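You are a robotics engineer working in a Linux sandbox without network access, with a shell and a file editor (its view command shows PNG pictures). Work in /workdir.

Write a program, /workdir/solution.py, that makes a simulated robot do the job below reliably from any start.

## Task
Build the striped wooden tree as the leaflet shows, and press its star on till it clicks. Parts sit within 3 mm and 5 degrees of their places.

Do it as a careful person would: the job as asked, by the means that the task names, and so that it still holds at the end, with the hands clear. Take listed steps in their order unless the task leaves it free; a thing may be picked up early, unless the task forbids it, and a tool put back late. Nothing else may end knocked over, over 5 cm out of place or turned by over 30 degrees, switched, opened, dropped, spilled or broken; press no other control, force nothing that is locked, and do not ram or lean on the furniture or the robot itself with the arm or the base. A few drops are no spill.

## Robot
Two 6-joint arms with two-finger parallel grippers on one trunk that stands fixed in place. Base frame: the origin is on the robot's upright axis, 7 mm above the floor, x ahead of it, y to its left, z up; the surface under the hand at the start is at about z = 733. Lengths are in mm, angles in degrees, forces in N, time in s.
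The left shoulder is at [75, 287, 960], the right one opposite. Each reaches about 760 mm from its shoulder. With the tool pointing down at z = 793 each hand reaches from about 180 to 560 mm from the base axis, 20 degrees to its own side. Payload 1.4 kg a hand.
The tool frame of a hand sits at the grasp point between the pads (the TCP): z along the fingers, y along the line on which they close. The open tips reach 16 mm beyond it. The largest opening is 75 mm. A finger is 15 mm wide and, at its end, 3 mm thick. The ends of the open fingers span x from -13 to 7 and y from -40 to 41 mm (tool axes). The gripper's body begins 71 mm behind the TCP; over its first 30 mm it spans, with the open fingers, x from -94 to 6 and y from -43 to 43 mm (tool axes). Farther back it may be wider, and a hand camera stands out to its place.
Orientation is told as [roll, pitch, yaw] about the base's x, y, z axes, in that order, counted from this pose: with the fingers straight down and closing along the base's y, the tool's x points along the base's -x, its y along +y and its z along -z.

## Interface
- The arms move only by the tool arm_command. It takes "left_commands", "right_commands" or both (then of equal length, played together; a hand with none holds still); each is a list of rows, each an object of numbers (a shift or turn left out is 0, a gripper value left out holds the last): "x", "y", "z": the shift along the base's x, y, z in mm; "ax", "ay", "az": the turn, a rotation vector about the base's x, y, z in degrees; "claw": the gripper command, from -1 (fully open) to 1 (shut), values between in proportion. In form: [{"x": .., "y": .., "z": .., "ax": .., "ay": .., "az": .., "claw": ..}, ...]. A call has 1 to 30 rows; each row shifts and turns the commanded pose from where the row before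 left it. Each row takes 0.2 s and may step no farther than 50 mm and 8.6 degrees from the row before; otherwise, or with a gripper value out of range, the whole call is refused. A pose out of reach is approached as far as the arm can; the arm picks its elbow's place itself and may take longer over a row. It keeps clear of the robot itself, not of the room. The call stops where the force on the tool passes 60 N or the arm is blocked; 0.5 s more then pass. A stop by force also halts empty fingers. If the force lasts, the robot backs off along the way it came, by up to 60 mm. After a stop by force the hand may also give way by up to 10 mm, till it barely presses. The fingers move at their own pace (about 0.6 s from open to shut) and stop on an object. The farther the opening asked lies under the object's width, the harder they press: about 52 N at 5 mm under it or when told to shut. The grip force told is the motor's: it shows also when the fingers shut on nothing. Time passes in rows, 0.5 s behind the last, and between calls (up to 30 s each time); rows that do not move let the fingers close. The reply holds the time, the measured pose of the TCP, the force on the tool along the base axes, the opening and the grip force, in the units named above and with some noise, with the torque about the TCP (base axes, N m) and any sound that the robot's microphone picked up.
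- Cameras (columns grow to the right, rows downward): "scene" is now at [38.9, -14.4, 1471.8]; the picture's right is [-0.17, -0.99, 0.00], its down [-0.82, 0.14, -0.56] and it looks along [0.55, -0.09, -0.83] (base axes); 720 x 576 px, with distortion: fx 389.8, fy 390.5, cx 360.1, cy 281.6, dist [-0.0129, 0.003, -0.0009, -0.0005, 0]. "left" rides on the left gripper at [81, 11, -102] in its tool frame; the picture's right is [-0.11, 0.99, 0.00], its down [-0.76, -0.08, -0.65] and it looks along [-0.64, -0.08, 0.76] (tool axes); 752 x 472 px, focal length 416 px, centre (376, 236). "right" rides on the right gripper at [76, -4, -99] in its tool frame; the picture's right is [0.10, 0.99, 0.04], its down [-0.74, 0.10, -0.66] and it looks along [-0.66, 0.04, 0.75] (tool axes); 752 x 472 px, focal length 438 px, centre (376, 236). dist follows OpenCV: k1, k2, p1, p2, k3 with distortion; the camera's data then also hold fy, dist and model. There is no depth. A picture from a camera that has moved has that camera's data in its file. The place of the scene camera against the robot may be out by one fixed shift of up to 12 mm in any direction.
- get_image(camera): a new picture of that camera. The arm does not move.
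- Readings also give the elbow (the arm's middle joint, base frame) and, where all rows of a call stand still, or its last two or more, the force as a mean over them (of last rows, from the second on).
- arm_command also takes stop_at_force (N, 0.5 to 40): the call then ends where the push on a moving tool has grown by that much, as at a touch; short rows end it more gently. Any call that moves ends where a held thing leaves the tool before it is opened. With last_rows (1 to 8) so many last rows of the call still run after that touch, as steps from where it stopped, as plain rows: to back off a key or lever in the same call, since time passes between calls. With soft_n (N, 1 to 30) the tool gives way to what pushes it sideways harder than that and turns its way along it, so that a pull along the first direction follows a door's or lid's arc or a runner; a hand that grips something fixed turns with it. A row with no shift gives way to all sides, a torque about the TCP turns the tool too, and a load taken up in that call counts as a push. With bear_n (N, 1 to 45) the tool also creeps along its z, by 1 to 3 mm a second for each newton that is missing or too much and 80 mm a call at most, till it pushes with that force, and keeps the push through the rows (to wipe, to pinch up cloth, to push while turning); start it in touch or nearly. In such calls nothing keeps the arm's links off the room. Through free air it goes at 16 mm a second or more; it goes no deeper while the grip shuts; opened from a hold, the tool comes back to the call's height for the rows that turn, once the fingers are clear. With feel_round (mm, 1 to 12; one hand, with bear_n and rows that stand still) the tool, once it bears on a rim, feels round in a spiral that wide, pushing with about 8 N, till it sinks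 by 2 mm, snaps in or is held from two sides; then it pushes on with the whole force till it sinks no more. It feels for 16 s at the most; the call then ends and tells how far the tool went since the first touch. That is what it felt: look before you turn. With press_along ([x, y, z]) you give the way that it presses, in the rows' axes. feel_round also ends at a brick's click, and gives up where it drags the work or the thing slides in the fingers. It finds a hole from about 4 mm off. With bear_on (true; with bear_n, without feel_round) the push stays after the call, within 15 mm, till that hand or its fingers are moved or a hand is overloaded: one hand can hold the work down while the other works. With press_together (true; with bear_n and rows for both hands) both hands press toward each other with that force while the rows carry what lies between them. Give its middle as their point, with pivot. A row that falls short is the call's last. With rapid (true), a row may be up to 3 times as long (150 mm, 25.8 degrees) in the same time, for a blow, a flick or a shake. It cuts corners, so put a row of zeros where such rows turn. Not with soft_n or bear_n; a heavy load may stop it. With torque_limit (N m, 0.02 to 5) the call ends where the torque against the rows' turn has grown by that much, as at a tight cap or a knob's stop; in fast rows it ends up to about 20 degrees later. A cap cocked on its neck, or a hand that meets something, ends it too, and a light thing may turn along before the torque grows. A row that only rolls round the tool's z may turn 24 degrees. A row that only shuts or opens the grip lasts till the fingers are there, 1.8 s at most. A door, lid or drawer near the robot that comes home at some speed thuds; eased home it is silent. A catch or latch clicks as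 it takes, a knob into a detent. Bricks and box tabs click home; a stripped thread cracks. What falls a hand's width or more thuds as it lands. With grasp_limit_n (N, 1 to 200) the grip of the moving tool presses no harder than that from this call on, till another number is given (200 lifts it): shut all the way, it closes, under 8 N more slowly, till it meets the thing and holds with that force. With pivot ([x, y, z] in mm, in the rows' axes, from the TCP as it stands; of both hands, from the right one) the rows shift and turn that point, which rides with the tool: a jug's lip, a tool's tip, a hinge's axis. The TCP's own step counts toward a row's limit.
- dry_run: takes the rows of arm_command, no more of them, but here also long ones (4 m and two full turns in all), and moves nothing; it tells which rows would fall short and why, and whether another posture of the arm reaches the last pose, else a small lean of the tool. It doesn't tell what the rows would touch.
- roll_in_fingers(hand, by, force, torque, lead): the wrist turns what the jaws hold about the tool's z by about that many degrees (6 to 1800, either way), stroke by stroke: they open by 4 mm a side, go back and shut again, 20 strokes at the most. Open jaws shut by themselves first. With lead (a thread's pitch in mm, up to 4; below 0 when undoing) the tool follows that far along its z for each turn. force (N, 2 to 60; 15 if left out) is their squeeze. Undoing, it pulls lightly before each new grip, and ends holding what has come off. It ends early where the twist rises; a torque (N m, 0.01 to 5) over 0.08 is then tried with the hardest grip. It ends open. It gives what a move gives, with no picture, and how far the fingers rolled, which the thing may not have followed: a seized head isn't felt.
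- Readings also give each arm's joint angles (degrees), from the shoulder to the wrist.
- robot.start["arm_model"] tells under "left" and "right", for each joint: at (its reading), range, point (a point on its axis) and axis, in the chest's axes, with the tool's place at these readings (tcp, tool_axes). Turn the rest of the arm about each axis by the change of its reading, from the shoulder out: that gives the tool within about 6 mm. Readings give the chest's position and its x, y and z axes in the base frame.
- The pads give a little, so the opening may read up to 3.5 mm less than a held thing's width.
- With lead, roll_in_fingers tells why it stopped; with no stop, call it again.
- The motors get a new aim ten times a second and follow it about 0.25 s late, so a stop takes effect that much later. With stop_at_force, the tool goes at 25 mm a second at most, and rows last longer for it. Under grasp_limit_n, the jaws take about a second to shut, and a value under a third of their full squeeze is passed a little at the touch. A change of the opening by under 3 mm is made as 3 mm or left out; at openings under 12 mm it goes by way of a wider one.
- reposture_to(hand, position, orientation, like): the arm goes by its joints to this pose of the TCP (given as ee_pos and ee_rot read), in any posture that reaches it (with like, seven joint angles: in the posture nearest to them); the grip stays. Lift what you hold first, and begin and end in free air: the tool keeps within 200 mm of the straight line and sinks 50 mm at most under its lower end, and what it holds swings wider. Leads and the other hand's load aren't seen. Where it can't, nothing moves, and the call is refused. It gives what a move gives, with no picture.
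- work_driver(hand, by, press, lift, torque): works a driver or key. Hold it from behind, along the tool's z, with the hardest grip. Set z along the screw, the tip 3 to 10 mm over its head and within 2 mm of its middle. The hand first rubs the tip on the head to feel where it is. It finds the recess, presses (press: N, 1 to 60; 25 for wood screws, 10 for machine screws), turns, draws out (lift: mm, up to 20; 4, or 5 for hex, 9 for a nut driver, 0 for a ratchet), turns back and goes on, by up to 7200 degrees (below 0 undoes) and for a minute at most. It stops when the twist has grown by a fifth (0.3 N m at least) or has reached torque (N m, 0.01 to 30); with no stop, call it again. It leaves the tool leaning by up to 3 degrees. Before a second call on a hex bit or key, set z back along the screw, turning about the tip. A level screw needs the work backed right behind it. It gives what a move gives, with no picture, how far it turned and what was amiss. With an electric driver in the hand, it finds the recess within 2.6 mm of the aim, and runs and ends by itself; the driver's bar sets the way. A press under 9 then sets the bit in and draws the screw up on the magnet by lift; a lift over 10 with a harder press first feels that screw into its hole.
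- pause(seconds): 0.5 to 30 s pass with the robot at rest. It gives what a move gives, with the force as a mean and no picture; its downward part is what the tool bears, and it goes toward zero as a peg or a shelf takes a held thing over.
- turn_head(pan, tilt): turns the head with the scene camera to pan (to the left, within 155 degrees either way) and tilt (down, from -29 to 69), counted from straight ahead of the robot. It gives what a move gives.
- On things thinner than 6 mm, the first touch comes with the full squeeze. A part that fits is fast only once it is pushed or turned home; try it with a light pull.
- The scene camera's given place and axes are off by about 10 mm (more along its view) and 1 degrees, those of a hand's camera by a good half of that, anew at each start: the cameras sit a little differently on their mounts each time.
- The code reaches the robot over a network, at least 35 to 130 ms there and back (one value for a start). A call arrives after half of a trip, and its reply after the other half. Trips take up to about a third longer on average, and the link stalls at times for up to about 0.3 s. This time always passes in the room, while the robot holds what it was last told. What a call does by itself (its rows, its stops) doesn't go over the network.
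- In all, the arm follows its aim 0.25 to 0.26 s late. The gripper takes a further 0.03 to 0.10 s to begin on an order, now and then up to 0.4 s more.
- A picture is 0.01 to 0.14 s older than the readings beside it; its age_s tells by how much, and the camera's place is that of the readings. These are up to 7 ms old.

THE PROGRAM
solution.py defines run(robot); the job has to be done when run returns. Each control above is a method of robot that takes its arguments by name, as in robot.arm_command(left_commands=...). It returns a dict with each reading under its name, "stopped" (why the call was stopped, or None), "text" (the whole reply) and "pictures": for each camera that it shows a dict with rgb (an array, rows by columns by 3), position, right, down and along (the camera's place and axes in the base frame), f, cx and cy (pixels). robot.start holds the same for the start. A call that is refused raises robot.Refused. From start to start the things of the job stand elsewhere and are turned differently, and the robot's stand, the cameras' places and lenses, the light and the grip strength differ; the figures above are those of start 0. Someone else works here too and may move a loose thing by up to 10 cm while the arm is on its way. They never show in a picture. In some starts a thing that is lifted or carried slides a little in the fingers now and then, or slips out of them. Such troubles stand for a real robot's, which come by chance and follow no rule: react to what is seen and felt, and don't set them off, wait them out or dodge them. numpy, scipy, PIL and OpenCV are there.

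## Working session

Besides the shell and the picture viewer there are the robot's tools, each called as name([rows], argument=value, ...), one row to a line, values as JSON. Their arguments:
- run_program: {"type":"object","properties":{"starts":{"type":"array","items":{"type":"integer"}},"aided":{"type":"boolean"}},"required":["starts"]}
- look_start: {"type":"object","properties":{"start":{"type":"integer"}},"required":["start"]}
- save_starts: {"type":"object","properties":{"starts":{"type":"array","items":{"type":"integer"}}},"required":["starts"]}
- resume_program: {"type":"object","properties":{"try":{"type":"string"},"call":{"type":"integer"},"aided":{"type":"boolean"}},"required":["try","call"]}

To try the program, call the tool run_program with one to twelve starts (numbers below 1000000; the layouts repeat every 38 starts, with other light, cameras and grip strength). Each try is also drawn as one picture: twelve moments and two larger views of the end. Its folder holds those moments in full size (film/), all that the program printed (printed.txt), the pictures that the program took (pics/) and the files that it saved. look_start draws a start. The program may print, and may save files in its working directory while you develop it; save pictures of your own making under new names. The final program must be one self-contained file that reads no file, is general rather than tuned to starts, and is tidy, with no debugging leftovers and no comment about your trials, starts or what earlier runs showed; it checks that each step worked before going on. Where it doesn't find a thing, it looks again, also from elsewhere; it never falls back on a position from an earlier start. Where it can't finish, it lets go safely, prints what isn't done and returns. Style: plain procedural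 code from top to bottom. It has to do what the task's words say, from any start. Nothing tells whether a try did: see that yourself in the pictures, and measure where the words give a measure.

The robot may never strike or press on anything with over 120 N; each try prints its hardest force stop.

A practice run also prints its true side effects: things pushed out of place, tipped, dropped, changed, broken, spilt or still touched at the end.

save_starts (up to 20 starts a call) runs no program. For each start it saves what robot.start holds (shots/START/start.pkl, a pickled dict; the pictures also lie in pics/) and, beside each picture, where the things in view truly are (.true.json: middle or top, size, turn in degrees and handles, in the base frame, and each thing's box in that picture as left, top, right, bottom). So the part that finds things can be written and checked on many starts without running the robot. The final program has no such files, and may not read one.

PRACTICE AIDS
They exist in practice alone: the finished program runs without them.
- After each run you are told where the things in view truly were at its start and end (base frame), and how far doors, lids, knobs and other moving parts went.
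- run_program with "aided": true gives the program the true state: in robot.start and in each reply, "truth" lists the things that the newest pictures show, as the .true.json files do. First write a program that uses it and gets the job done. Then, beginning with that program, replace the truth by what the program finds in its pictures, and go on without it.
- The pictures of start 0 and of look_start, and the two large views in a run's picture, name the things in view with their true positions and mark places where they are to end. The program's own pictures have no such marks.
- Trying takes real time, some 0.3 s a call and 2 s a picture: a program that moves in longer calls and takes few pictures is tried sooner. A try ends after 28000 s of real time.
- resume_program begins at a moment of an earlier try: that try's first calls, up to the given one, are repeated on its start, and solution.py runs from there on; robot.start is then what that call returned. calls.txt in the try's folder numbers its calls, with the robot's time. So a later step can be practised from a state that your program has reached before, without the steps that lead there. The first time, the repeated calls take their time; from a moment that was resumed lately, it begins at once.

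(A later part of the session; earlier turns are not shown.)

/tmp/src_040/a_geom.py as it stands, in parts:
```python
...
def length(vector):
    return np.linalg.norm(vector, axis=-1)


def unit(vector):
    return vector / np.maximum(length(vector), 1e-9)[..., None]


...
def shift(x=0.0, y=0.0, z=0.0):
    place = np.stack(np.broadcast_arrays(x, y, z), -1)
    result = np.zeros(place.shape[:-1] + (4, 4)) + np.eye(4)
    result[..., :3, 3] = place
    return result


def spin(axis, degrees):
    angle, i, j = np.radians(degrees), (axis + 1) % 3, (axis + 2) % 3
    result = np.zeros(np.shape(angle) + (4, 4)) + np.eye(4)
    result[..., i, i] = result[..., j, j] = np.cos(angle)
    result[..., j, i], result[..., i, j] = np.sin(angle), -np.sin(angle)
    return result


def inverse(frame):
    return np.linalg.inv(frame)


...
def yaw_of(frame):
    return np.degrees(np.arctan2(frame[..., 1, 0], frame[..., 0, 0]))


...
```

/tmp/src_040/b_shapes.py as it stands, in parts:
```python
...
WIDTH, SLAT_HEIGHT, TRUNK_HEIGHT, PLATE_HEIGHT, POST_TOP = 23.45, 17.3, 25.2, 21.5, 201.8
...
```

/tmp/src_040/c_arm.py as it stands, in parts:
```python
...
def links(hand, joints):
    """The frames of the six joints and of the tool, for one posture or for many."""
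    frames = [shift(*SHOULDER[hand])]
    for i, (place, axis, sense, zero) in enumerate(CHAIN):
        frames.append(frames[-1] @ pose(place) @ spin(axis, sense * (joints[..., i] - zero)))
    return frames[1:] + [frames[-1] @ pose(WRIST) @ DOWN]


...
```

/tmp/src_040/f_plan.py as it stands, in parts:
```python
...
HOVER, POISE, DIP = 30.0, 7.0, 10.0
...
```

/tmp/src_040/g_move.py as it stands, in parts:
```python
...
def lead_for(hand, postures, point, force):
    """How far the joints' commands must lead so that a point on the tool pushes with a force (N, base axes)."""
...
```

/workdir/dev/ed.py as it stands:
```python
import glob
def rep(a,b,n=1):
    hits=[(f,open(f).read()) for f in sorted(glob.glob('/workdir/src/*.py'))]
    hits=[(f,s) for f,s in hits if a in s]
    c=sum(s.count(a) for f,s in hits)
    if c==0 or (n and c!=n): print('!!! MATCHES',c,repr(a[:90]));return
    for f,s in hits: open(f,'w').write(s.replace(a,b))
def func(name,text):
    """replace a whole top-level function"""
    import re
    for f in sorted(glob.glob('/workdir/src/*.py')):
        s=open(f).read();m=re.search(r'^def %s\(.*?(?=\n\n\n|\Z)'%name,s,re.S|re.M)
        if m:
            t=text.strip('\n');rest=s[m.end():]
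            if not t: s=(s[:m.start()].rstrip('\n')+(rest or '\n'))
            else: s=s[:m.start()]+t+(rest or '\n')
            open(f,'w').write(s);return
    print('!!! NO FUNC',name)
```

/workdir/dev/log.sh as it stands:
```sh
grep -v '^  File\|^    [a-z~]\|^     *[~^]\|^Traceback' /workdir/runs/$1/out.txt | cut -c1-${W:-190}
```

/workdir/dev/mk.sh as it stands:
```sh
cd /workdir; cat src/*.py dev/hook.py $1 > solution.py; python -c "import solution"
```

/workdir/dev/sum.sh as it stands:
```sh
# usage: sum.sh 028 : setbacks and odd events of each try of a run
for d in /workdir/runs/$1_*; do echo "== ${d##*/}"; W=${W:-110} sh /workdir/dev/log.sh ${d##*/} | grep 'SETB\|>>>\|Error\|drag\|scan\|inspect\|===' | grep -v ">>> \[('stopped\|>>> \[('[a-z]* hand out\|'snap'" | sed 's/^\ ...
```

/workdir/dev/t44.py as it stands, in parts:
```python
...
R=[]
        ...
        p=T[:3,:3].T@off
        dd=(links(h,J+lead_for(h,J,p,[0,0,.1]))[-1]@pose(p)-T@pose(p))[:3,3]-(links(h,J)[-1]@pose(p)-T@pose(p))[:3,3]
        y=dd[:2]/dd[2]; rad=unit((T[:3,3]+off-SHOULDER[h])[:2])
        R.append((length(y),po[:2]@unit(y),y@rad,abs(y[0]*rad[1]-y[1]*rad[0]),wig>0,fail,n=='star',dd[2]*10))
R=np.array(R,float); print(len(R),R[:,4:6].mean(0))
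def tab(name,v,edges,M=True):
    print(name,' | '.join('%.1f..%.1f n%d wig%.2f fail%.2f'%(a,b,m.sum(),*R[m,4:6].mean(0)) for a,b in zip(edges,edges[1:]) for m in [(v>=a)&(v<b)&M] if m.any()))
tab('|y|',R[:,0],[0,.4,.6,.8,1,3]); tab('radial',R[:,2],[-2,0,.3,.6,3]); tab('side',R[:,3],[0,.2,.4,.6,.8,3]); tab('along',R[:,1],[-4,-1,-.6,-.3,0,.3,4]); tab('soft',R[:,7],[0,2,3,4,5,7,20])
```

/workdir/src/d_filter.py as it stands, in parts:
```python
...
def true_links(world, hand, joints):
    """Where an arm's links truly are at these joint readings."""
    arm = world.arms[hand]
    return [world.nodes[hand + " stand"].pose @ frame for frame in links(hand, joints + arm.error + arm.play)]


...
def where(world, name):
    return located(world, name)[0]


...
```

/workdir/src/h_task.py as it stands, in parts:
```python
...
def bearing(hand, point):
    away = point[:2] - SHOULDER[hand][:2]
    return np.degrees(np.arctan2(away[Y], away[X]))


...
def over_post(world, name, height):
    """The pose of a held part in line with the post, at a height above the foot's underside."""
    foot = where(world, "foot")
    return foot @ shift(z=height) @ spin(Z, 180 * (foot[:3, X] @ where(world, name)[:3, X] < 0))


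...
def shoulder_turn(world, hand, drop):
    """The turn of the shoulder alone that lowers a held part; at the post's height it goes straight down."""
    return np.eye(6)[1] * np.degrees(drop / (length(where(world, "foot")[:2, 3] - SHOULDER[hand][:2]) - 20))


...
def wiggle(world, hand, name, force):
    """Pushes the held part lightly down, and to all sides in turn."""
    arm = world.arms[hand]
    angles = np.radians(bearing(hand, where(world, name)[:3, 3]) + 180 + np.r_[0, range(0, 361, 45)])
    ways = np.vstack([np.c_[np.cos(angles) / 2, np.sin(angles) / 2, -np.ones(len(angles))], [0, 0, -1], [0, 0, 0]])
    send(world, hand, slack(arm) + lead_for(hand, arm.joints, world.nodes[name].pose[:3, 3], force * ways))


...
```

```bash
cd /workdir && python - <<'EOF'
s=open('dev/t44.py').read()
s=s.replace("dd=(links(h,J+lead_for(h,J,p,[0,0,.1]))","ld=lead_for(h,J,p,[0,0,1.])*[1,0,1,1,1,1]/[.4,1,.8,1,1,.9]; q=(ld/abs(ld).max())**3*.05\n        dd=(links(h,J+q)")
s=s.replace("dd[2]*10))","abs(ld).max(),abs(ld).argmax(),po[0]*unit(y)[1]-po[1]*unit(y)[0]))\n        if fail:\n            e=[np.array(re.findall(r'post \\[([^\\]]*)\\]',k)[0].split(),float) for k in lines[i+1:i+12] if 'post [' in k][:1]; e=e[0] if e else po\n            print(d[-12:],c,n,'joint',abs(ld).argmax()+1,round(abs(ld).max(),2),'yield',unit(y),'skid',unit(e[:2]-po[:2]),length(e[:2]-po[:2]).round(),'off',(po[:2]@unit(y)).round(1))")
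s=s[:s.index("tab('|y|'")]+"""
for j in (2,3,4): tab('j%d along'%(j+1),R[:,1],[-4,-1.2,-.8,-.4,0,4],R[:,8]==j); tab('j%d soft'%(j+1),R[:,7],[0,.4,.6,.8,1,3],R[:,8]==j)
tab('across',abs(R[:,9]),[0,.3,.6,1,4])
"""
open('dev/t45.py','w').write(s)
EOF
python dev/t45.py '03[1-9]_*' '040_*'
```

```text
031_start269 73 trunk joint 5 0.76 yield [0.71 0.7 ] skid [0.83 0.56] 5.0 off -1.3
031_start269 178 green joint 5 0.89 yield [0.72 0.69] skid [0.82 0.57] 6.0 off 0.6
031_start269 206 green joint 5 0.87 yield [0.72 0.7 ] skid [0.89 0.45] 7.0 off -0.2
031_start269 219 green joint 5 0.86 yield [0.72 0.7 ] skid [0.88 0.47] 8.0 off 0.1
031_start269 270 green joint 5 0.96 yield [0.76 0.65] skid [0.73 0.69] 5.0 off 0.3
031_start269 292 green joint 5 0.95 yield [0.75 0.66] skid [0.78 0.62] 4.0 off 0.1
031_start269 306 green joint 5 0.95 yield [0.75 0.66] skid [0.77 0.64] 10.0 off -0.3
031_start283 112 trunk joint 5 0.69 yield [0.83 0.55] skid [0.78 0.63] 6.0 off -0.3
037_start327 152 green joint 5 0.67 yield [0.74 0.67] skid [0.07 1.  ] 5.0 off 0.7
037_start327 180 green joint 5 0.67 yield [0.75 0.66] skid [0. 1.] 4.0 off -0.4
037_start327 582 blue joint 5 0.49 yield [0.93 0.38] skid [-0.52  0.85] 2.0 off 0.0
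040_start351 497 star joint 4 0.58 yield [0.68 0.74] skid [-0.5  -0.86] 3.0 off -1.2
040_start354 120 green joint 5 0.75 yield [0.76 0.65] skid [0.89 0.46] 7.0 off -0.1
040_start354 141 green joint 5 0.75 yield [0.77 0.64] skid [0.87 0.49] 8.0 off -0.6
040_start354 160 green joint 5 0.74 yield [0.77 0.64] skid [0.89 0.46] 9.0 off -0.9
040_start354 210 green joint 5 0.7 yield [0.75 0.67] skid [0.95 0.32] 11.0 off -0.1
040_start354 236 green joint 5 0.7 yield [0.76 0.65] skid [0.86 0.52] 9.0 off -0.7
040_start354 251 green joint 5 0.7 yield [0.75 0.66] skid [0.9  0.43] 9.0 off -0.3
040_start354 479 cream joint 5 0.65 yield [0.75 0.66] skid [ 1.   -0.03] 13.0 off -0.7
040_start355 298 cream joint 4 0.48 yield [0.47 0.88] skid [0.97 0.24] 13.0 off 0.7
396 [0.14 0.05]
j3 along -4.0..-1.2 n14 wig0.14 fail0.00 | -1.2..-0.8 n21 wig0.05 fail0.00 | -0.8..-0.4 n18 wig0.11 fail0.00 | -0.4..0.0 n11 wig0.00 fail0.00 | 0.0..4.0 n6 wig0.00 fail0.00
j3 soft 0.0..0.4 n70 wig0.07 fail0.00
j4 along -4.0..-1.2 n36 wig0.22 fail0.00 | -1.2..-0.8 n57 wig0.11 fail0.02 | -0.8..-0.4 n72 wig0.12 fail0.00 | -0.4..0.0 n27 wig0.15 fail0.00 | 0.0..4.0 n12 wig0.17 fail0.08
j4 soft 0.0..0.4 n33 wig0.09 fail0.00 | 0.4..0.6 n89 wig0.13 fail0.02 | 0.6..0.8 n60 wig0.20 fail0.00 | 0.8..1.0 n22 wig0.09 fail0.00
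j5 along -4.0..-1.2 n5 wig0.20 fail0.20 | -1.2..-0.8 n13 wig0.15 fail0.08 | -0.8..-0.4 n18 wig0.33 fail0.17 | -0.4..0.0 n47 wig0.19 fail0.15 | 0.0..4.0 n39 wig0.08 fail0.15
j5 soft 0.0..0.4 n17 wig0.06 fail0.00 | 0.4..0.6 n39 wig0.08 fail0.03 | 0.6..0.8 n47 wig0.34 fail0.23 | 0.8..1.0 n19 wig0.05 fail0.32
across 0.0..0.3 n133 wig0.11 fail0.02 | 0.3..0.6 n92 wig0.11 fail0.01 | 0.6..1.0 n123 wig0.19 fail0.06 | 1.0..4.0 n48 wig0.15 fail0.21
```

```bash
cd /workdir && cat > /tmp/e.py <<'EOF'
exec(open('/workdir/dev/ed.py').read())
func('poised','''def to_wrist(world, hand, name):
    """The way from a held part to the wrist. Pushed from below, the soft wrist lets the part skid the other way."""
    return (true_links(world, hand, world.arms[hand].joints)[3] - where(world, name))[:3, 3]


def poised(world, hand, name):
    """The pose of a held part just over the post, set back and leaning so that the dip makes it right."""
    goal = over_post(world, name, POST_TOP * world.scale + POISE)
    outward = spin(Z, bearing(hand, goal[:3, 3]) - yaw_of(goal))
    lever = to_wrist(world, hand, name) @ (goal @ outward)[:3, :2]
    back = np.clip(lever / 90, -1, 1) * [0.6, 1.2] * (2 + world.offers) / 3
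    return goal @ outward @ shift(*back) @ spin(Y, -shoulder_turn(world, hand, POISE + DIP)[1]) @ inverse(outward)
''')
rep('''    angles = np.radians(bearing(hand, where(world, name)[:3, 3]) + 180 + np.r_[0, range(0, 361, 45)])
''','''    angles = np.arctan2(*to_wrist(world, hand, name)[[Y, X]]) + np.radians(np.r_[0, range(0, 361, 45)])
''')
EOF
python /tmp/e.py; sh dev/mk.sh; rm -rf /tmp/src_041; cp -r src /tmp/src_041
```

```text
(no output)
```

run_program(starts=[343,347,354,269])

```text
start 343: the program ran to its end; ended at 1106 s after 604 calls; force stops 0; side effects: none; picture: runs/041_start343/film.png
truly, at the start (base frame, mm): tree foot middle [393.0, -89.0, 838.0], turned 158.0 degrees; tree trunk middle [248.0, -69.0, 753.0], turned 133.0 degrees; green tree slat middle [329.0, 116.0, 749.0], turned -90.0 degrees; red tree slat middle [261.0, -318.0, 749.0], turned 1.0 degrees; teal tree slat middle [456.0, -386.0, 749.0], turned -71.0 degrees; orange tree slat middle [207.0, 100.0, 749.0], turned -84.0 degrees; cream tree slat middle [478.0, 183.0, 747.0], turned -82.0 degrees; purple tree slat middle [227.0, -426.0, 749.0], turned 152.0 degrees; blue tree slat middle [278.0, 162.0, 749.0], turned 117.0 degrees; pink tree slat middle [311.0, -208.0, 749.0], turned 45.0 degrees; tree star middle [252.0, -167.0, 772.0], turned 91.0 degrees; tree parts board middle [323.0, -89.0, 742.0], turned -89.0 degrees; tree leaflet middle [632.0, -56.0, 867.0], turned -94.0 degrees
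truly, at the end (base frame, mm): tree foot middle [392.0, -89.0, 838.0], turned 158.0 degrees; tree trunk middle [391.0, -89.0, 775.0], turned 158.0 degrees; green tree slat middle [391.0, -89.0, 796.0], turned -22.0 degrees; red tree slat middle [391.0, -89.0, 813.0], turned 158.0 degrees; teal tree slat middle [391.0, -89.0, 830.0], turned -22.0 degrees; orange tree slat middle [391.0, -89.0, 847.0], turned 158.0 degrees; cream tree slat middle [391.0, -89.0, 864.0], turned 158.0 degrees; purple tree slat middle [391.0, -89.0, 881.0], turned -22.0 degrees; blue tree slat middle [391.0, -89.0, 898.0], turned -22.0 degrees; pink tree slat middle [391.0, -89.0, 915.0], turned -22.0 degrees; tree star middle [392.0, -89.0, 958.0], turned -22.0 degrees; painted t-shirt middle [496.0, 480.0, 766.0], its own corners (two of the hem, then the upper outer ends) [[575.0, 484.0, 736.0], [503.0, 476.0, 736.0], [447.0, 578.0, 736.0], [551.0, 403.0, 736.0]], the middle of its top edge [413.0, 502.0, 740.0], 20% lying open
The tree is built and its star has clicked on.

start 347: the program ran to its end; ended at 809 s after 476 calls; force stops 0; side effects: none; picture: runs/041_start347/film.png
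truly, at the start (base frame, mm): tree foot middle [515.0, -63.0, 850.0], turned 22.0 degrees; tree trunk middle [490.0, 81.0, 763.0], turned -145.0 degrees; green tree slat middle [376.0, -227.0, 759.0], turned -169.0 degrees; red tree slat middle [510.0, 262.0, 759.0], turned -103.0 degrees; teal tree slat middle [585.0, -292.0, 759.0], turned -165.0 degrees; orange tree slat middle [377.0, 250.0, 759.0], turned -100.0 degrees; cream tree slat middle [582.0, 198.0, 759.0], turned -56.0 degrees; purple tree slat middle [528.0, -195.0, 759.0], turned -27.0 degrees; blue tree slat middle [329.0, 275.0, 759.0], turned 70.0 degrees; pink tree slat middle [310.0, -345.0, 759.0], turned 0.0 degrees; tree star middle [363.0, -84.0, 783.0], turned 86.0 degrees; tree parts board middle [450.0, 6.0, 752.0], turned -94.0 degrees
truly, at the end (base frame, mm): tree foot middle [366.0, 29.0, 850.0], turned 2.0 degrees; green tree slat middle [366.0, 29.0, 807.0], turned -178.0 degrees; red tree slat middle [366.0, 29.0, 824.0], turned -178.0 degrees; teal tree slat middle [366.0, 29.0, 841.0], turned -178.0 degrees; orange tree slat middle [366.0, 29.0, 858.0], turned -178.0 degrees; cream tree slat middle [366.0, 29.0, 876.0], turned 2.0 degrees; purple tree slat middle [366.0, 28.0, 893.0], turned 2.0 degrees; blue tree slat middle [366.0, 28.0, 910.0], turned 2.0 degrees; pink tree slat middle [366.0, 28.0, 927.0], turned 2.0 degrees; tree star middle [366.0, 29.0, 970.0], turned 1.0 degrees
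The tree is built and its star has clicked on.

start 354: the program ran to its end; ended at 898 s after 505 calls; force stops 0; side effects: none; picture: runs/041_start354/film.png
truly, at the start (base frame, mm): tree foot middle [406.0, 160.0, 845.0], turned -71.0 degrees; tree trunk middle [349.0, 0.0, 760.0], turned -4.0 degrees; green tree slat middle [308.0, 328.0, 756.0], turned -78.0 degrees; red tree slat middle [540.0, -161.0, 756.0], turned -71.0 degrees; teal tree slat middle [377.0, -76.0, 756.0], turned 178.0 degrees; orange tree slat middle [202.0, 326.0, 756.0], turned 127.0 degrees; cream tree slat middle [366.0, 373.0, 756.0], turned 85.0 degrees; purple tree slat middle [492.0, -205.0, 756.0], turned -42.0 degrees; blue tree slat middle [206.0, 199.0, 756.0], turned 78.0 degrees; pink tree slat middle [388.0, -147.0, 756.0], turned -132.0 degrees; tree star middle [311.0, -19.0, 779.0], turned 103.0 degrees; tree parts board middle [368.0, 91.0, 749.0], turned -77.0 degrees; painted t-shirt middle [419.0, 687.0, 774.0], its own corners (two of the hem, then the upper outer ends) [[496.0, 709.0, 744.0], [427.0, 685.0, 743.0], [350.0, 773.0, 743.0], [490.0, 624.0, 743.0]], the middle of its top edge [333.0, 691.0, 747.0], 20% lying open
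truly, at the end (base frame, mm): tree foot middle [381.0, 119.0, 845.0], turned 35.0 degrees; tree trunk middle [380.0, 119.0, 783.0], turned -145.0 degrees; green tree slat middle [380.0, 119.0, 803.0], turned 35.0 degrees; red tree slat middle [380.0, 119.0, 820.0], turned 35.0 degrees; teal tree slat middle [380.0, 119.0, 837.0], turned -145.0 degrees; orange tree slat middle [380.0, 120.0, 854.0], turned 35.0 degrees; cream tree slat middle [380.0, 120.0, 871.0], turned 35.0 degrees; purple tree slat middle [380.0, 119.0, 888.0], turned 35.0 degrees; blue tree slat middle [380.0, 119.0, 905.0], turned -145.0 degrees; pink tree slat middle [380.0, 120.0, 922.0], turned -144.0 degrees; tree star middle [381.0, 119.0, 963.0], turned -145.0 degrees; painted t-shirt middle [419.0, 687.0, 774.0], its own corners (two of the hem, then the upper outer ends) [[496.0, 709.0, 744.0], [427.0, 685.0, 743.0], [350.0, 773.0, 743.0], [490.0, 624.0, 743.0]], the middle of its top edge [333.0, 691.0, 747.0], 20% lying open
The tree is built and its star has clicked on.

start 269: the program ran to its end; ended at 1111 s after 633 calls; force stops 0; side effects: none; picture: runs/041_start269/film.png
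truly, at the start (base frame, mm): tree foot middle [491.0, 149.0, 840.0], turned 54.0 degrees; tree trunk middle [359.0, 128.0, 756.0], turned 68.0 degrees; green tree slat middle [393.0, 311.0, 752.0], turned -78.0 degrees; red tree slat middle [441.0, -226.0, 752.0], turned 12.0 degrees; teal tree slat middle [397.0, -51.0, 752.0], turned -77.0 degrees; orange tree slat middle [230.0, 136.0, 750.0], turned 99.0 degrees; cream tree slat middle [503.0, 293.0, 752.0], turned 4.0 degrees; purple tree slat middle [244.0, -135.0, 751.0], turned 106.0 degrees; blue tree slat middle [329.0, 266.0, 752.0], turned -65.0 degrees; pink tree slat middle [308.0, -232.0, 752.0], turned 79.0 degrees; tree star middle [317.0, 25.0, 775.0], turned 102.0 degrees; tree parts board middle [387.0, 95.0, 745.0], turned -88.0 degrees
truly, at the end (base frame, mm): tree foot middle [437.0, 86.0, 840.0], turned 37.0 degrees; tree trunk middle [437.0, 86.0, 778.0], turned -143.0 degrees; green tree slat middle [437.0, 86.0, 799.0], turned 37.0 degrees; red tree slat middle [437.0, 86.0, 815.0], turned 37.0 degrees; teal tree slat middle [437.0, 86.0, 832.0], turned -143.0 degrees; orange tree slat middle [437.0, 86.0, 849.0], turned 37.0 degrees; cream tree slat middle [437.0, 86.0, 866.0], turned 37.0 degrees; purple tree slat middle [437.0, 86.0, 883.0], turned 37.0 degrees; blue tree slat middle [437.0, 86.0, 899.0], turned 37.0 degrees; pink tree slat middle [437.0, 86.0, 916.0], turned -143.0 degrees; tree star middle [437.0, 86.0, 958.0], turned -144.0 degrees
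The tree is built and its star has clicked on.
```

```bash
cd /workdir && N=8 W=110 sh dev/sum.sh 041; python dev/t45.py '041_*' | tail -30; wc -l src/*.py
```

```text
== 041_start269
 130 ! the green part did not go onto the post
 160 ! the green part did not go onto the post
 185 ! the green part did not go onto the post
 231 ! the green part did not go onto the post
 526 ! the pink part is not where it was
== 041_start343
 162 ! stopped in row 10 (right hand): the held thing left the tool
 245 ! stopped in row 12 (left hand): the held thing left the tool
 402 ! stopped in row 25 (right hand): the held thing left the tool
== 041_start347
 313 ! the purple part is not where it was
 325 ! the purple part is not at the fingers
== 041_start354
 316 ! stopped in row 13 (right hand): the held thing left the tool
 427 ! the pink part lies elsewhere than was thought
041_start269 121 green joint 5 0.91 yield [0.76 0.65] skid [0.74 0.67] 9.0 off -1.1
041_start269 152 green joint 5 0.89 yield [0.75 0.66] skid [0.71 0.71] 9.0 off -1.3
041_start269 176 green joint 5 0.89 yield [0.76 0.66] skid [0.77 0.64] 13.0 off -2.8
041_start269 222 green joint 5 0.88 yield [0.72 0.69] skid [0.77 0.64] 14.0 off -1.8
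44 [0.18 0.09]
j3 along -1.2..-0.8 n2 wig0.50 fail0.00 | -0.8..-0.4 n7 wig0.14 fail0.00 | -0.4..0.0 n1 wig0.00 fail0.00 | 0.0..4.0 n3 wig0.00 fail0.00
j3 soft 0.0..0.4 n13 wig0.15 fail0.00
j4 along -1.2..-0.8 n2 wig0.00 fail0.00 | -0.8..-0.4 n3 wig0.33 fail0.00 | -0.4..0.0 n8 wig0.00 fail0.00 | 0.0..4.0 n1 wig0.00 fail0.00
j4 soft 0.0..0.4 n9 wig0.00 fail0.00 | 0.4..0.6 n3 wig0.00 fail0.00 | 0.6..0.8 n2 wig0.50 fail0.00
j5 along -4.0..-1.2 n9 wig0.33 fail0.33 | -1.2..-0.8 n3 wig0.33 fail0.33 | -0.8..-0.4 n3 wig0.33 fail0.00 | -0.4..0.0 n2 wig0.00 fail0.00
j5 soft 0.0..0.4 n2 wig0.00 fail0.00 | 0.4..0.6 n3 wig0.00 fail0.00 | 0.6..0.8 n7 wig0.14 fail0.00 | 0.8..1.0 n5 wig0.80 fail0.80
across 0.0..0.3 n12 wig0.08 fail0.08 | 0.3..0.6 n14 wig0.07 fail0.00 | 0.6..1.0 n11 wig0.27 fail0.27 | 1.0..4.0 n7 wig0.43 fail0.00
   105 src/a_geom.py
    75 src/b_shapes.py
    97 src/c_arm.py
   164 src/d_filter.py
   535 src/e_vision.py
   164 src/f_plan.py
   249 src/f_qgrasp.py
   153 src/g_move.py
   557 src/h_task.py
  2099 total
```

```bash
cd /workdir && cat src/f_plan.py && cat dev/t45.py
```

```text
# ---------------------------------------------------------------- keeping clear

HOVER, POISE, DIP = 30.0, 7.0, 10.0
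BODY_MARGIN = 18
STAR_PUSHES = (18, 25, 32, 39, 46, 52, 57)
MOST_OFFERS, MOST_SETBACKS, MOST_STEPS = 3, 16, 36
REST = {"left": np.array([42.0, -12, 105, 77, 90, 0]), "right": np.array([-42.0, -12, 105, 77, 90, 0])}


class Setback(Exception):
    """A step did not work; the hands are freed, the table is looked over, and the step begins again."""


def box_round(frame, corners):
    return frame @ pose((corners.min(0) + corners.max(0)) / 2), np.ptp(corners, axis=0) / 2


def part_boxes(world, name):
    shape = SHAPES[name]
    return [box_round(where(world, name), body * world.scale)
            for body in (shape.bodies if name == "foot" else [shape.corners])]


def room_boxes(world, table_top):
    """The table, the robot's platform, the leaflet, and whatever lies beyond the board's ends."""
    deep, wide = BOARD_HALF * world.scale
    board, leaflet = world.board @ shift(z=world.level), deep + 45
    for name in {"foot", next_part(world)} & set(riders(world, None)):  # where a part lies, the leaflet doesn't stand
        leaflet = max(leaflet, carried(inverse(board) @ where(world, name), SHAPES[name].corners)[:, X].max() + 25)
    return [box_round(board, grid((-900, 900), (-1200, 1200), (-300, table_top))), box_round(np.eye(4), PLATFORM),
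            box_round(board @ shift(leaflet) @ spin(Y, 20), grid((0, 300), (-350, 350), (0, 290))),
            box_round(board, grid((-80, 400), (wide + 70, wide + 400), (0, 100))),
            box_round(board, grid((-80, 400), (-wide - 70, -wide - 400), (0, 100)))]


def box_gaps(points, box):
    beyond = abs(carried(inverse(box[0]), points)) - box[1]
    return length(np.maximum(beyond, 0)) + np.minimum(beyond.max(-1), 0)


def part_points(world, name):
    """Points along the edges of a part and of what rides on it, in its own frame."""
    points = [np.linspace(a, b, int(length(b - a) / 14) + 2) * world.scale for a, b in SHAPES[name].edges[:, :2]]
    points += [carried(world.nodes[rider].pose, part_points(world, rider)) for rider in riders(world, name)]
    return np.unique(np.vstack(points).round(1), axis=0)


def least_gaps(frames, on_tool, boxes, overhang, first=0):
    """For each posture, the least gap between boxes and an arm's balls, counted from the given one on."""
    rough, radii = link_balls(frames, ROUGH_HAND)
    result = np.full(len(rough), 60.0)
    for box in boxes:
        near = (box_gaps(rough, box) - radii)[:, first:].min(1) < result + overhang
        if near.any():
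            middles, sizes = link_balls([frame[near] for frame in frames], on_tool)
            result[near] = np.minimum(result[near], (box_gaps(middles, box) - sizes)[:, first:].min(1))
    return result


def clearance(world, hand, postures, opening, ignored=(), laden=False, both_arms=True):
    """For each posture, how near the arm (if laden, with what it holds) comes to anything."""
    held = riders(world, hand)
    bare = hand_balls(opening)
    load = [np.pad(carried(world.nodes[name].pose, part_points(world, name)), ((0, 0), (0, 1)))
            for name in held if laden]
    ignored = [*ignored, *held, *(rider for name in held for rider in riders(world, name))]
    boxes = room_boxes(world, -8 if "table" in ignored else 0)
    boxes += [box for name in known_parts(world) if name not in ignored for box in part_boxes(world, name)]
    gaps = [least_gaps(true_links(world, hand, postures), np.vstack([bare, CAMERA_BALLS + [0, 0, 0, 8], *load]),
                       boxes, 200 if load else 25)]
    # The robot keeps clear of itself by its readings, and with a margin.
    frames = links(hand, postures)
    body = [box_round(np.eye(4), corners) for corners in (PLATFORM, MAST, SHOULDER[hand] + ARM_BASE)]
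    gaps.append(least_gaps(frames, bare, body, 25, 4) - world.body_margin)
    if both_arms:
        middles, radii = link_balls(frames, ROUGH_HAND)
        others = link_balls(links(OTHER[hand], world.arms[OTHER[hand]].joints), ROUGH_HAND)[0]
        gaps.append((length(middles[:, :, None] - others) - radii[:, None] - radii).min((1, 2)) - 10)
    return np.min(gaps, 0)


def strides(postures, others):
    """Roughly how far the hand travels between postures."""
    return length((postures - others) * [7, 7, 6, 4, 3, 2])


def stations_for(world, hand, ends):
    """The two ends of a way, and postures by which the arm may get clear of them."""
    stations = [ends]
    for end, tool in zip(ends, true_links(world, hand, ends)[-1]):
        ways = grid((0, 50, -50, -130), (0, 50, 110, 185, 215, 260))[1:]
        for back in (unit(tool[:2, 3] - SHOULDER[hand][:2]), -unit(tool[:2, X])):
            stations.append(readings_for(world, hand, shift(*np.outer(back, ways[:, 0]), ways[:, 1]) @ tool))
        stations += [[[end[0], *high, roll] for roll in (0, end[5])] for high in ((-12, 90, 75, 90), (-30, 100, 65, 90))]
        stations.append(end + np.pad(grid((-8, 8), (-10, -25)), ((0, 0), (0, 4))))
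    return np.vstack(stations)


def clear_way(world, hand, stations, gaps, margin):
    """The shortest way by stations from the first to the second that keeps a margin between its ends; or None."""
    usable = np.r_[True, True, (gaps[2:] > margin / 2) & (joint_room(stations[2:]) > 3)]
    stations, checked = stations[usable], set()
    costs = strides(stations[:, None], stations) + 60
    if riders(world, hand):  # carry low and over the board
        places = carried(inverse(world.board), true_links(world, hand, stations)[-1][:, :3, 3])
        costs += 3 * length(np.maximum(abs(places) - [*BOARD_HALF - 40, places[:2, Z].max()], 0))
    while True:
        total, before = dijkstra(costs, indices=1, return_predecessors=True)
        if np.isinf(total[0]):
            return None
        path = [0]
        while path[-1] != 1:
            path.append(before[path[-1]])
        for i, j in [leg for leg in zip(path, path[1:]) if leg not in checked]:
            postures = np.linspace(stations[i], stations[j], int(costs[i, j] / min(18, 2 * margin)))
            wanted = (np.minimum(gaps[:2], 0.6 * gaps[:2]) - 1 + 0.08 * strides(postures[:, None], stations[:2])).min(1)
            if (clearance(world, hand, postures, world.arms[hand].opening, laden=True) < np.minimum(wanted, margin)).any():
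                costs[i, j] = costs[j, i] = np.inf
                break
            checked.add((i, j))
        else:
            return stations[path[1:]]


def route(world, hand, goal):
    """Postures that lead from where the arm is to the goal, as well clear of everything as may be."""
    stations = stations_for(world, hand, np.array([world.arms[hand].joints, goal]))
    gaps = clearance(world, hand, stations, world.arms[hand].opening, laden=True)
    if gaps[1] < -5 or joint_room(goal) < 0:
        raise Setback(f"the {hand} arm has no room where it is to go")
    for margin in (25, 12, 4):
        way = clear_way(world, hand, stations, gaps, margin)
        if way is not None:
            return way
    raise Setback(f"the {hand} arm has no clear way")


def viewpoint(world, hand, target, heading, tilt, distance, through=25.0, freedom=180):
    """A posture from which the hand's camera sees the target past its fingers, about as wished."""
    lens = world.nodes[hand + " camera"].pose[:3, 3]
    turn, lean, zoom = grid(range(-180, 180, 12), (-25, -15, -7, 0, 7, 15, 25), (0.85, 1, 1.2, 1.4, 1.7)).T
    seen = lens + np.outer(distance * zoom, unit(np.array([0, 0, through]) - lens))
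    tools = pose(target) @ spin(Z, heading + turn) @ spin(Y, -tilt - lean) @ DOWN @ shift(*-seen.T)
    postures = readings_for(world, hand, tools)
    costs = abs(turn) / 30 + abs(lean) / 10 + abs(zoom - 1) * 5 + cramp(world, hand, postures, WIDEST, 15, 40)
    sight = np.linspace(target, carried(tools, lens[None])[:, 0], 15, axis=1)
    past_platform = box_gaps(sight, box_round(np.eye(4), PLATFORM)).min(1)
    costs += np.maximum(abs(turn) - freedom, 0) / 3 + 6 * ramp(past_platform, 70, 0)
    if not np.isfinite(costs.min()):
        raise Setback(f"the {hand} hand finds no place to look from")
    return postures[costs.argmin()]


def cramp(world, hand, postures, opening, least, ample, **options):
    """A cost for postures near their joints' limits or near things; infinite where they won't do."""
    room = joint_room(postures)
    costs = np.full(len(postures), np.inf)
    if (room > 4).any():
        gaps = clearance(world, hand, postures[room > 4], opening, **options)
        costs[room > 4] = np.where(gaps > least, 3 * ramp(gaps, ample, least) ** 2, np.inf)
    costs += world.dice.uniform(0, min(world.setbacks, 3), len(costs))  # after a setback, try it another way
    return costs + ramp(room, 12, 4) + 3 * ramp(postures[:, 2], 65, 32) ** 2
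exec(open('/workdir/dev/load.py').read())
import re
R=[]
for d in sorted(sum((glob.glob('/workdir/runs/'+p) for p in sys.argv[1:]),[])):
    if not os.path.exists(d+'/rec.pkl'): continue
    f=open(d+'/rec.pkl','rb');L=[]
    while True:
        try: L.append(pickle.load(f))
        except EOFError: break
    lines=open(d+'/out.txt').read().splitlines()
    for i,l in enumerate(lines):
        m=re.match(r' *(\d+) +\d+ +dip (\w+) (\w+)',l)
        if not m or 'post [' not in lines[i-1]: continue
        c,h,n=int(m[1]),m[2],m[3]
        ih,po=[np.array(x.split(),float) for x in re.findall(r'\[([^\]]*)\]',lines[i-1])]
        wig=0;fail=0
        for k in lines[i+1:]:
            if 'wiggle' in k: wig+=1
            if 'did not go' in k: fail=1
            if 'lead_down' in k or 'press_home' in k or 'SETBACK' in k: break
        while L[c][0]!='arm_command': c-=1
        T=read_pose(L[c][2],h); J=joints_for(h,T)
        fw=unit(T[:3,X]*[1,1,0]); off=fw*length(ih[:2])-[0,0,ih[2]]   # hole assumed ahead of the tool
        if T[:3,Z]@fw<0 and length(ih[:2])<25: off=-np.array([0,0,ih[2]])
        p=T[:3,:3].T@off
        ld=lead_for(h,J,p,[0,0,1.])*[1,0,1,1,1,1]/[.4,1,.8,1,1,.9]; q=(ld/abs(ld).max())**3*.05
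        dd=(links(h,J+q)[-1]@pose(p)-T@pose(p))[:3,3]-(links(h,J)[-1]@pose(p)-T@pose(p))[:3,3]
        y=dd[:2]/dd[2]; rad=unit((T[:3,3]+off-SHOULDER[h])[:2])
        R.append((length(y),po[:2]@unit(y),y@rad,abs(y[0]*rad[1]-y[1]*rad[0]),wig>0,fail,n=='star',abs(ld).max(),abs(ld).argmax(),po[0]*unit(y)[1]-po[1]*unit(y)[0]))
        if fail:
            e=[np.array(re.findall(r'post \[([^\]]*)\]',k)[0].split(),float) for k in lines[i+1:i+12] if 'post [' in k][:1]; e=e[0] if e else po
            print(d[-12:],c,n,'joint',abs(ld).argmax()+1,round(abs(ld).max(),2),'yield',unit(y),'skid',unit(e[:2]-po[:2]),length(e[:2]-po[:2]).round(),'off',(po[:2]@unit(y)).round(1))
R=np.array(R,float); print(len(R),R[:,4:6].mean(0))
def tab(name,v,edges,M=True):
    print(name,' | '.join('%.1f..%.1f n%d wig%.2f fail%.2f'%(a,b,m.sum(),*R[m,4:6].mean(0)) for a,b in zip(edges,edges[1:]) for m in [(v>=a)&(v<b)&M] if m.any()))

for j in (2,3,4): tab('j%d along'%(j+1),R[:,1],[-4,-1.2,-.8,-.4,0,4],R[:,8]==j); tab('j%d soft'%(j+1),R[:,7],[0,.4,.6,.8,1,3],R[:,8]==j)
tab('across',abs(R[:,9]),[0,.3,.6,1,4])
```

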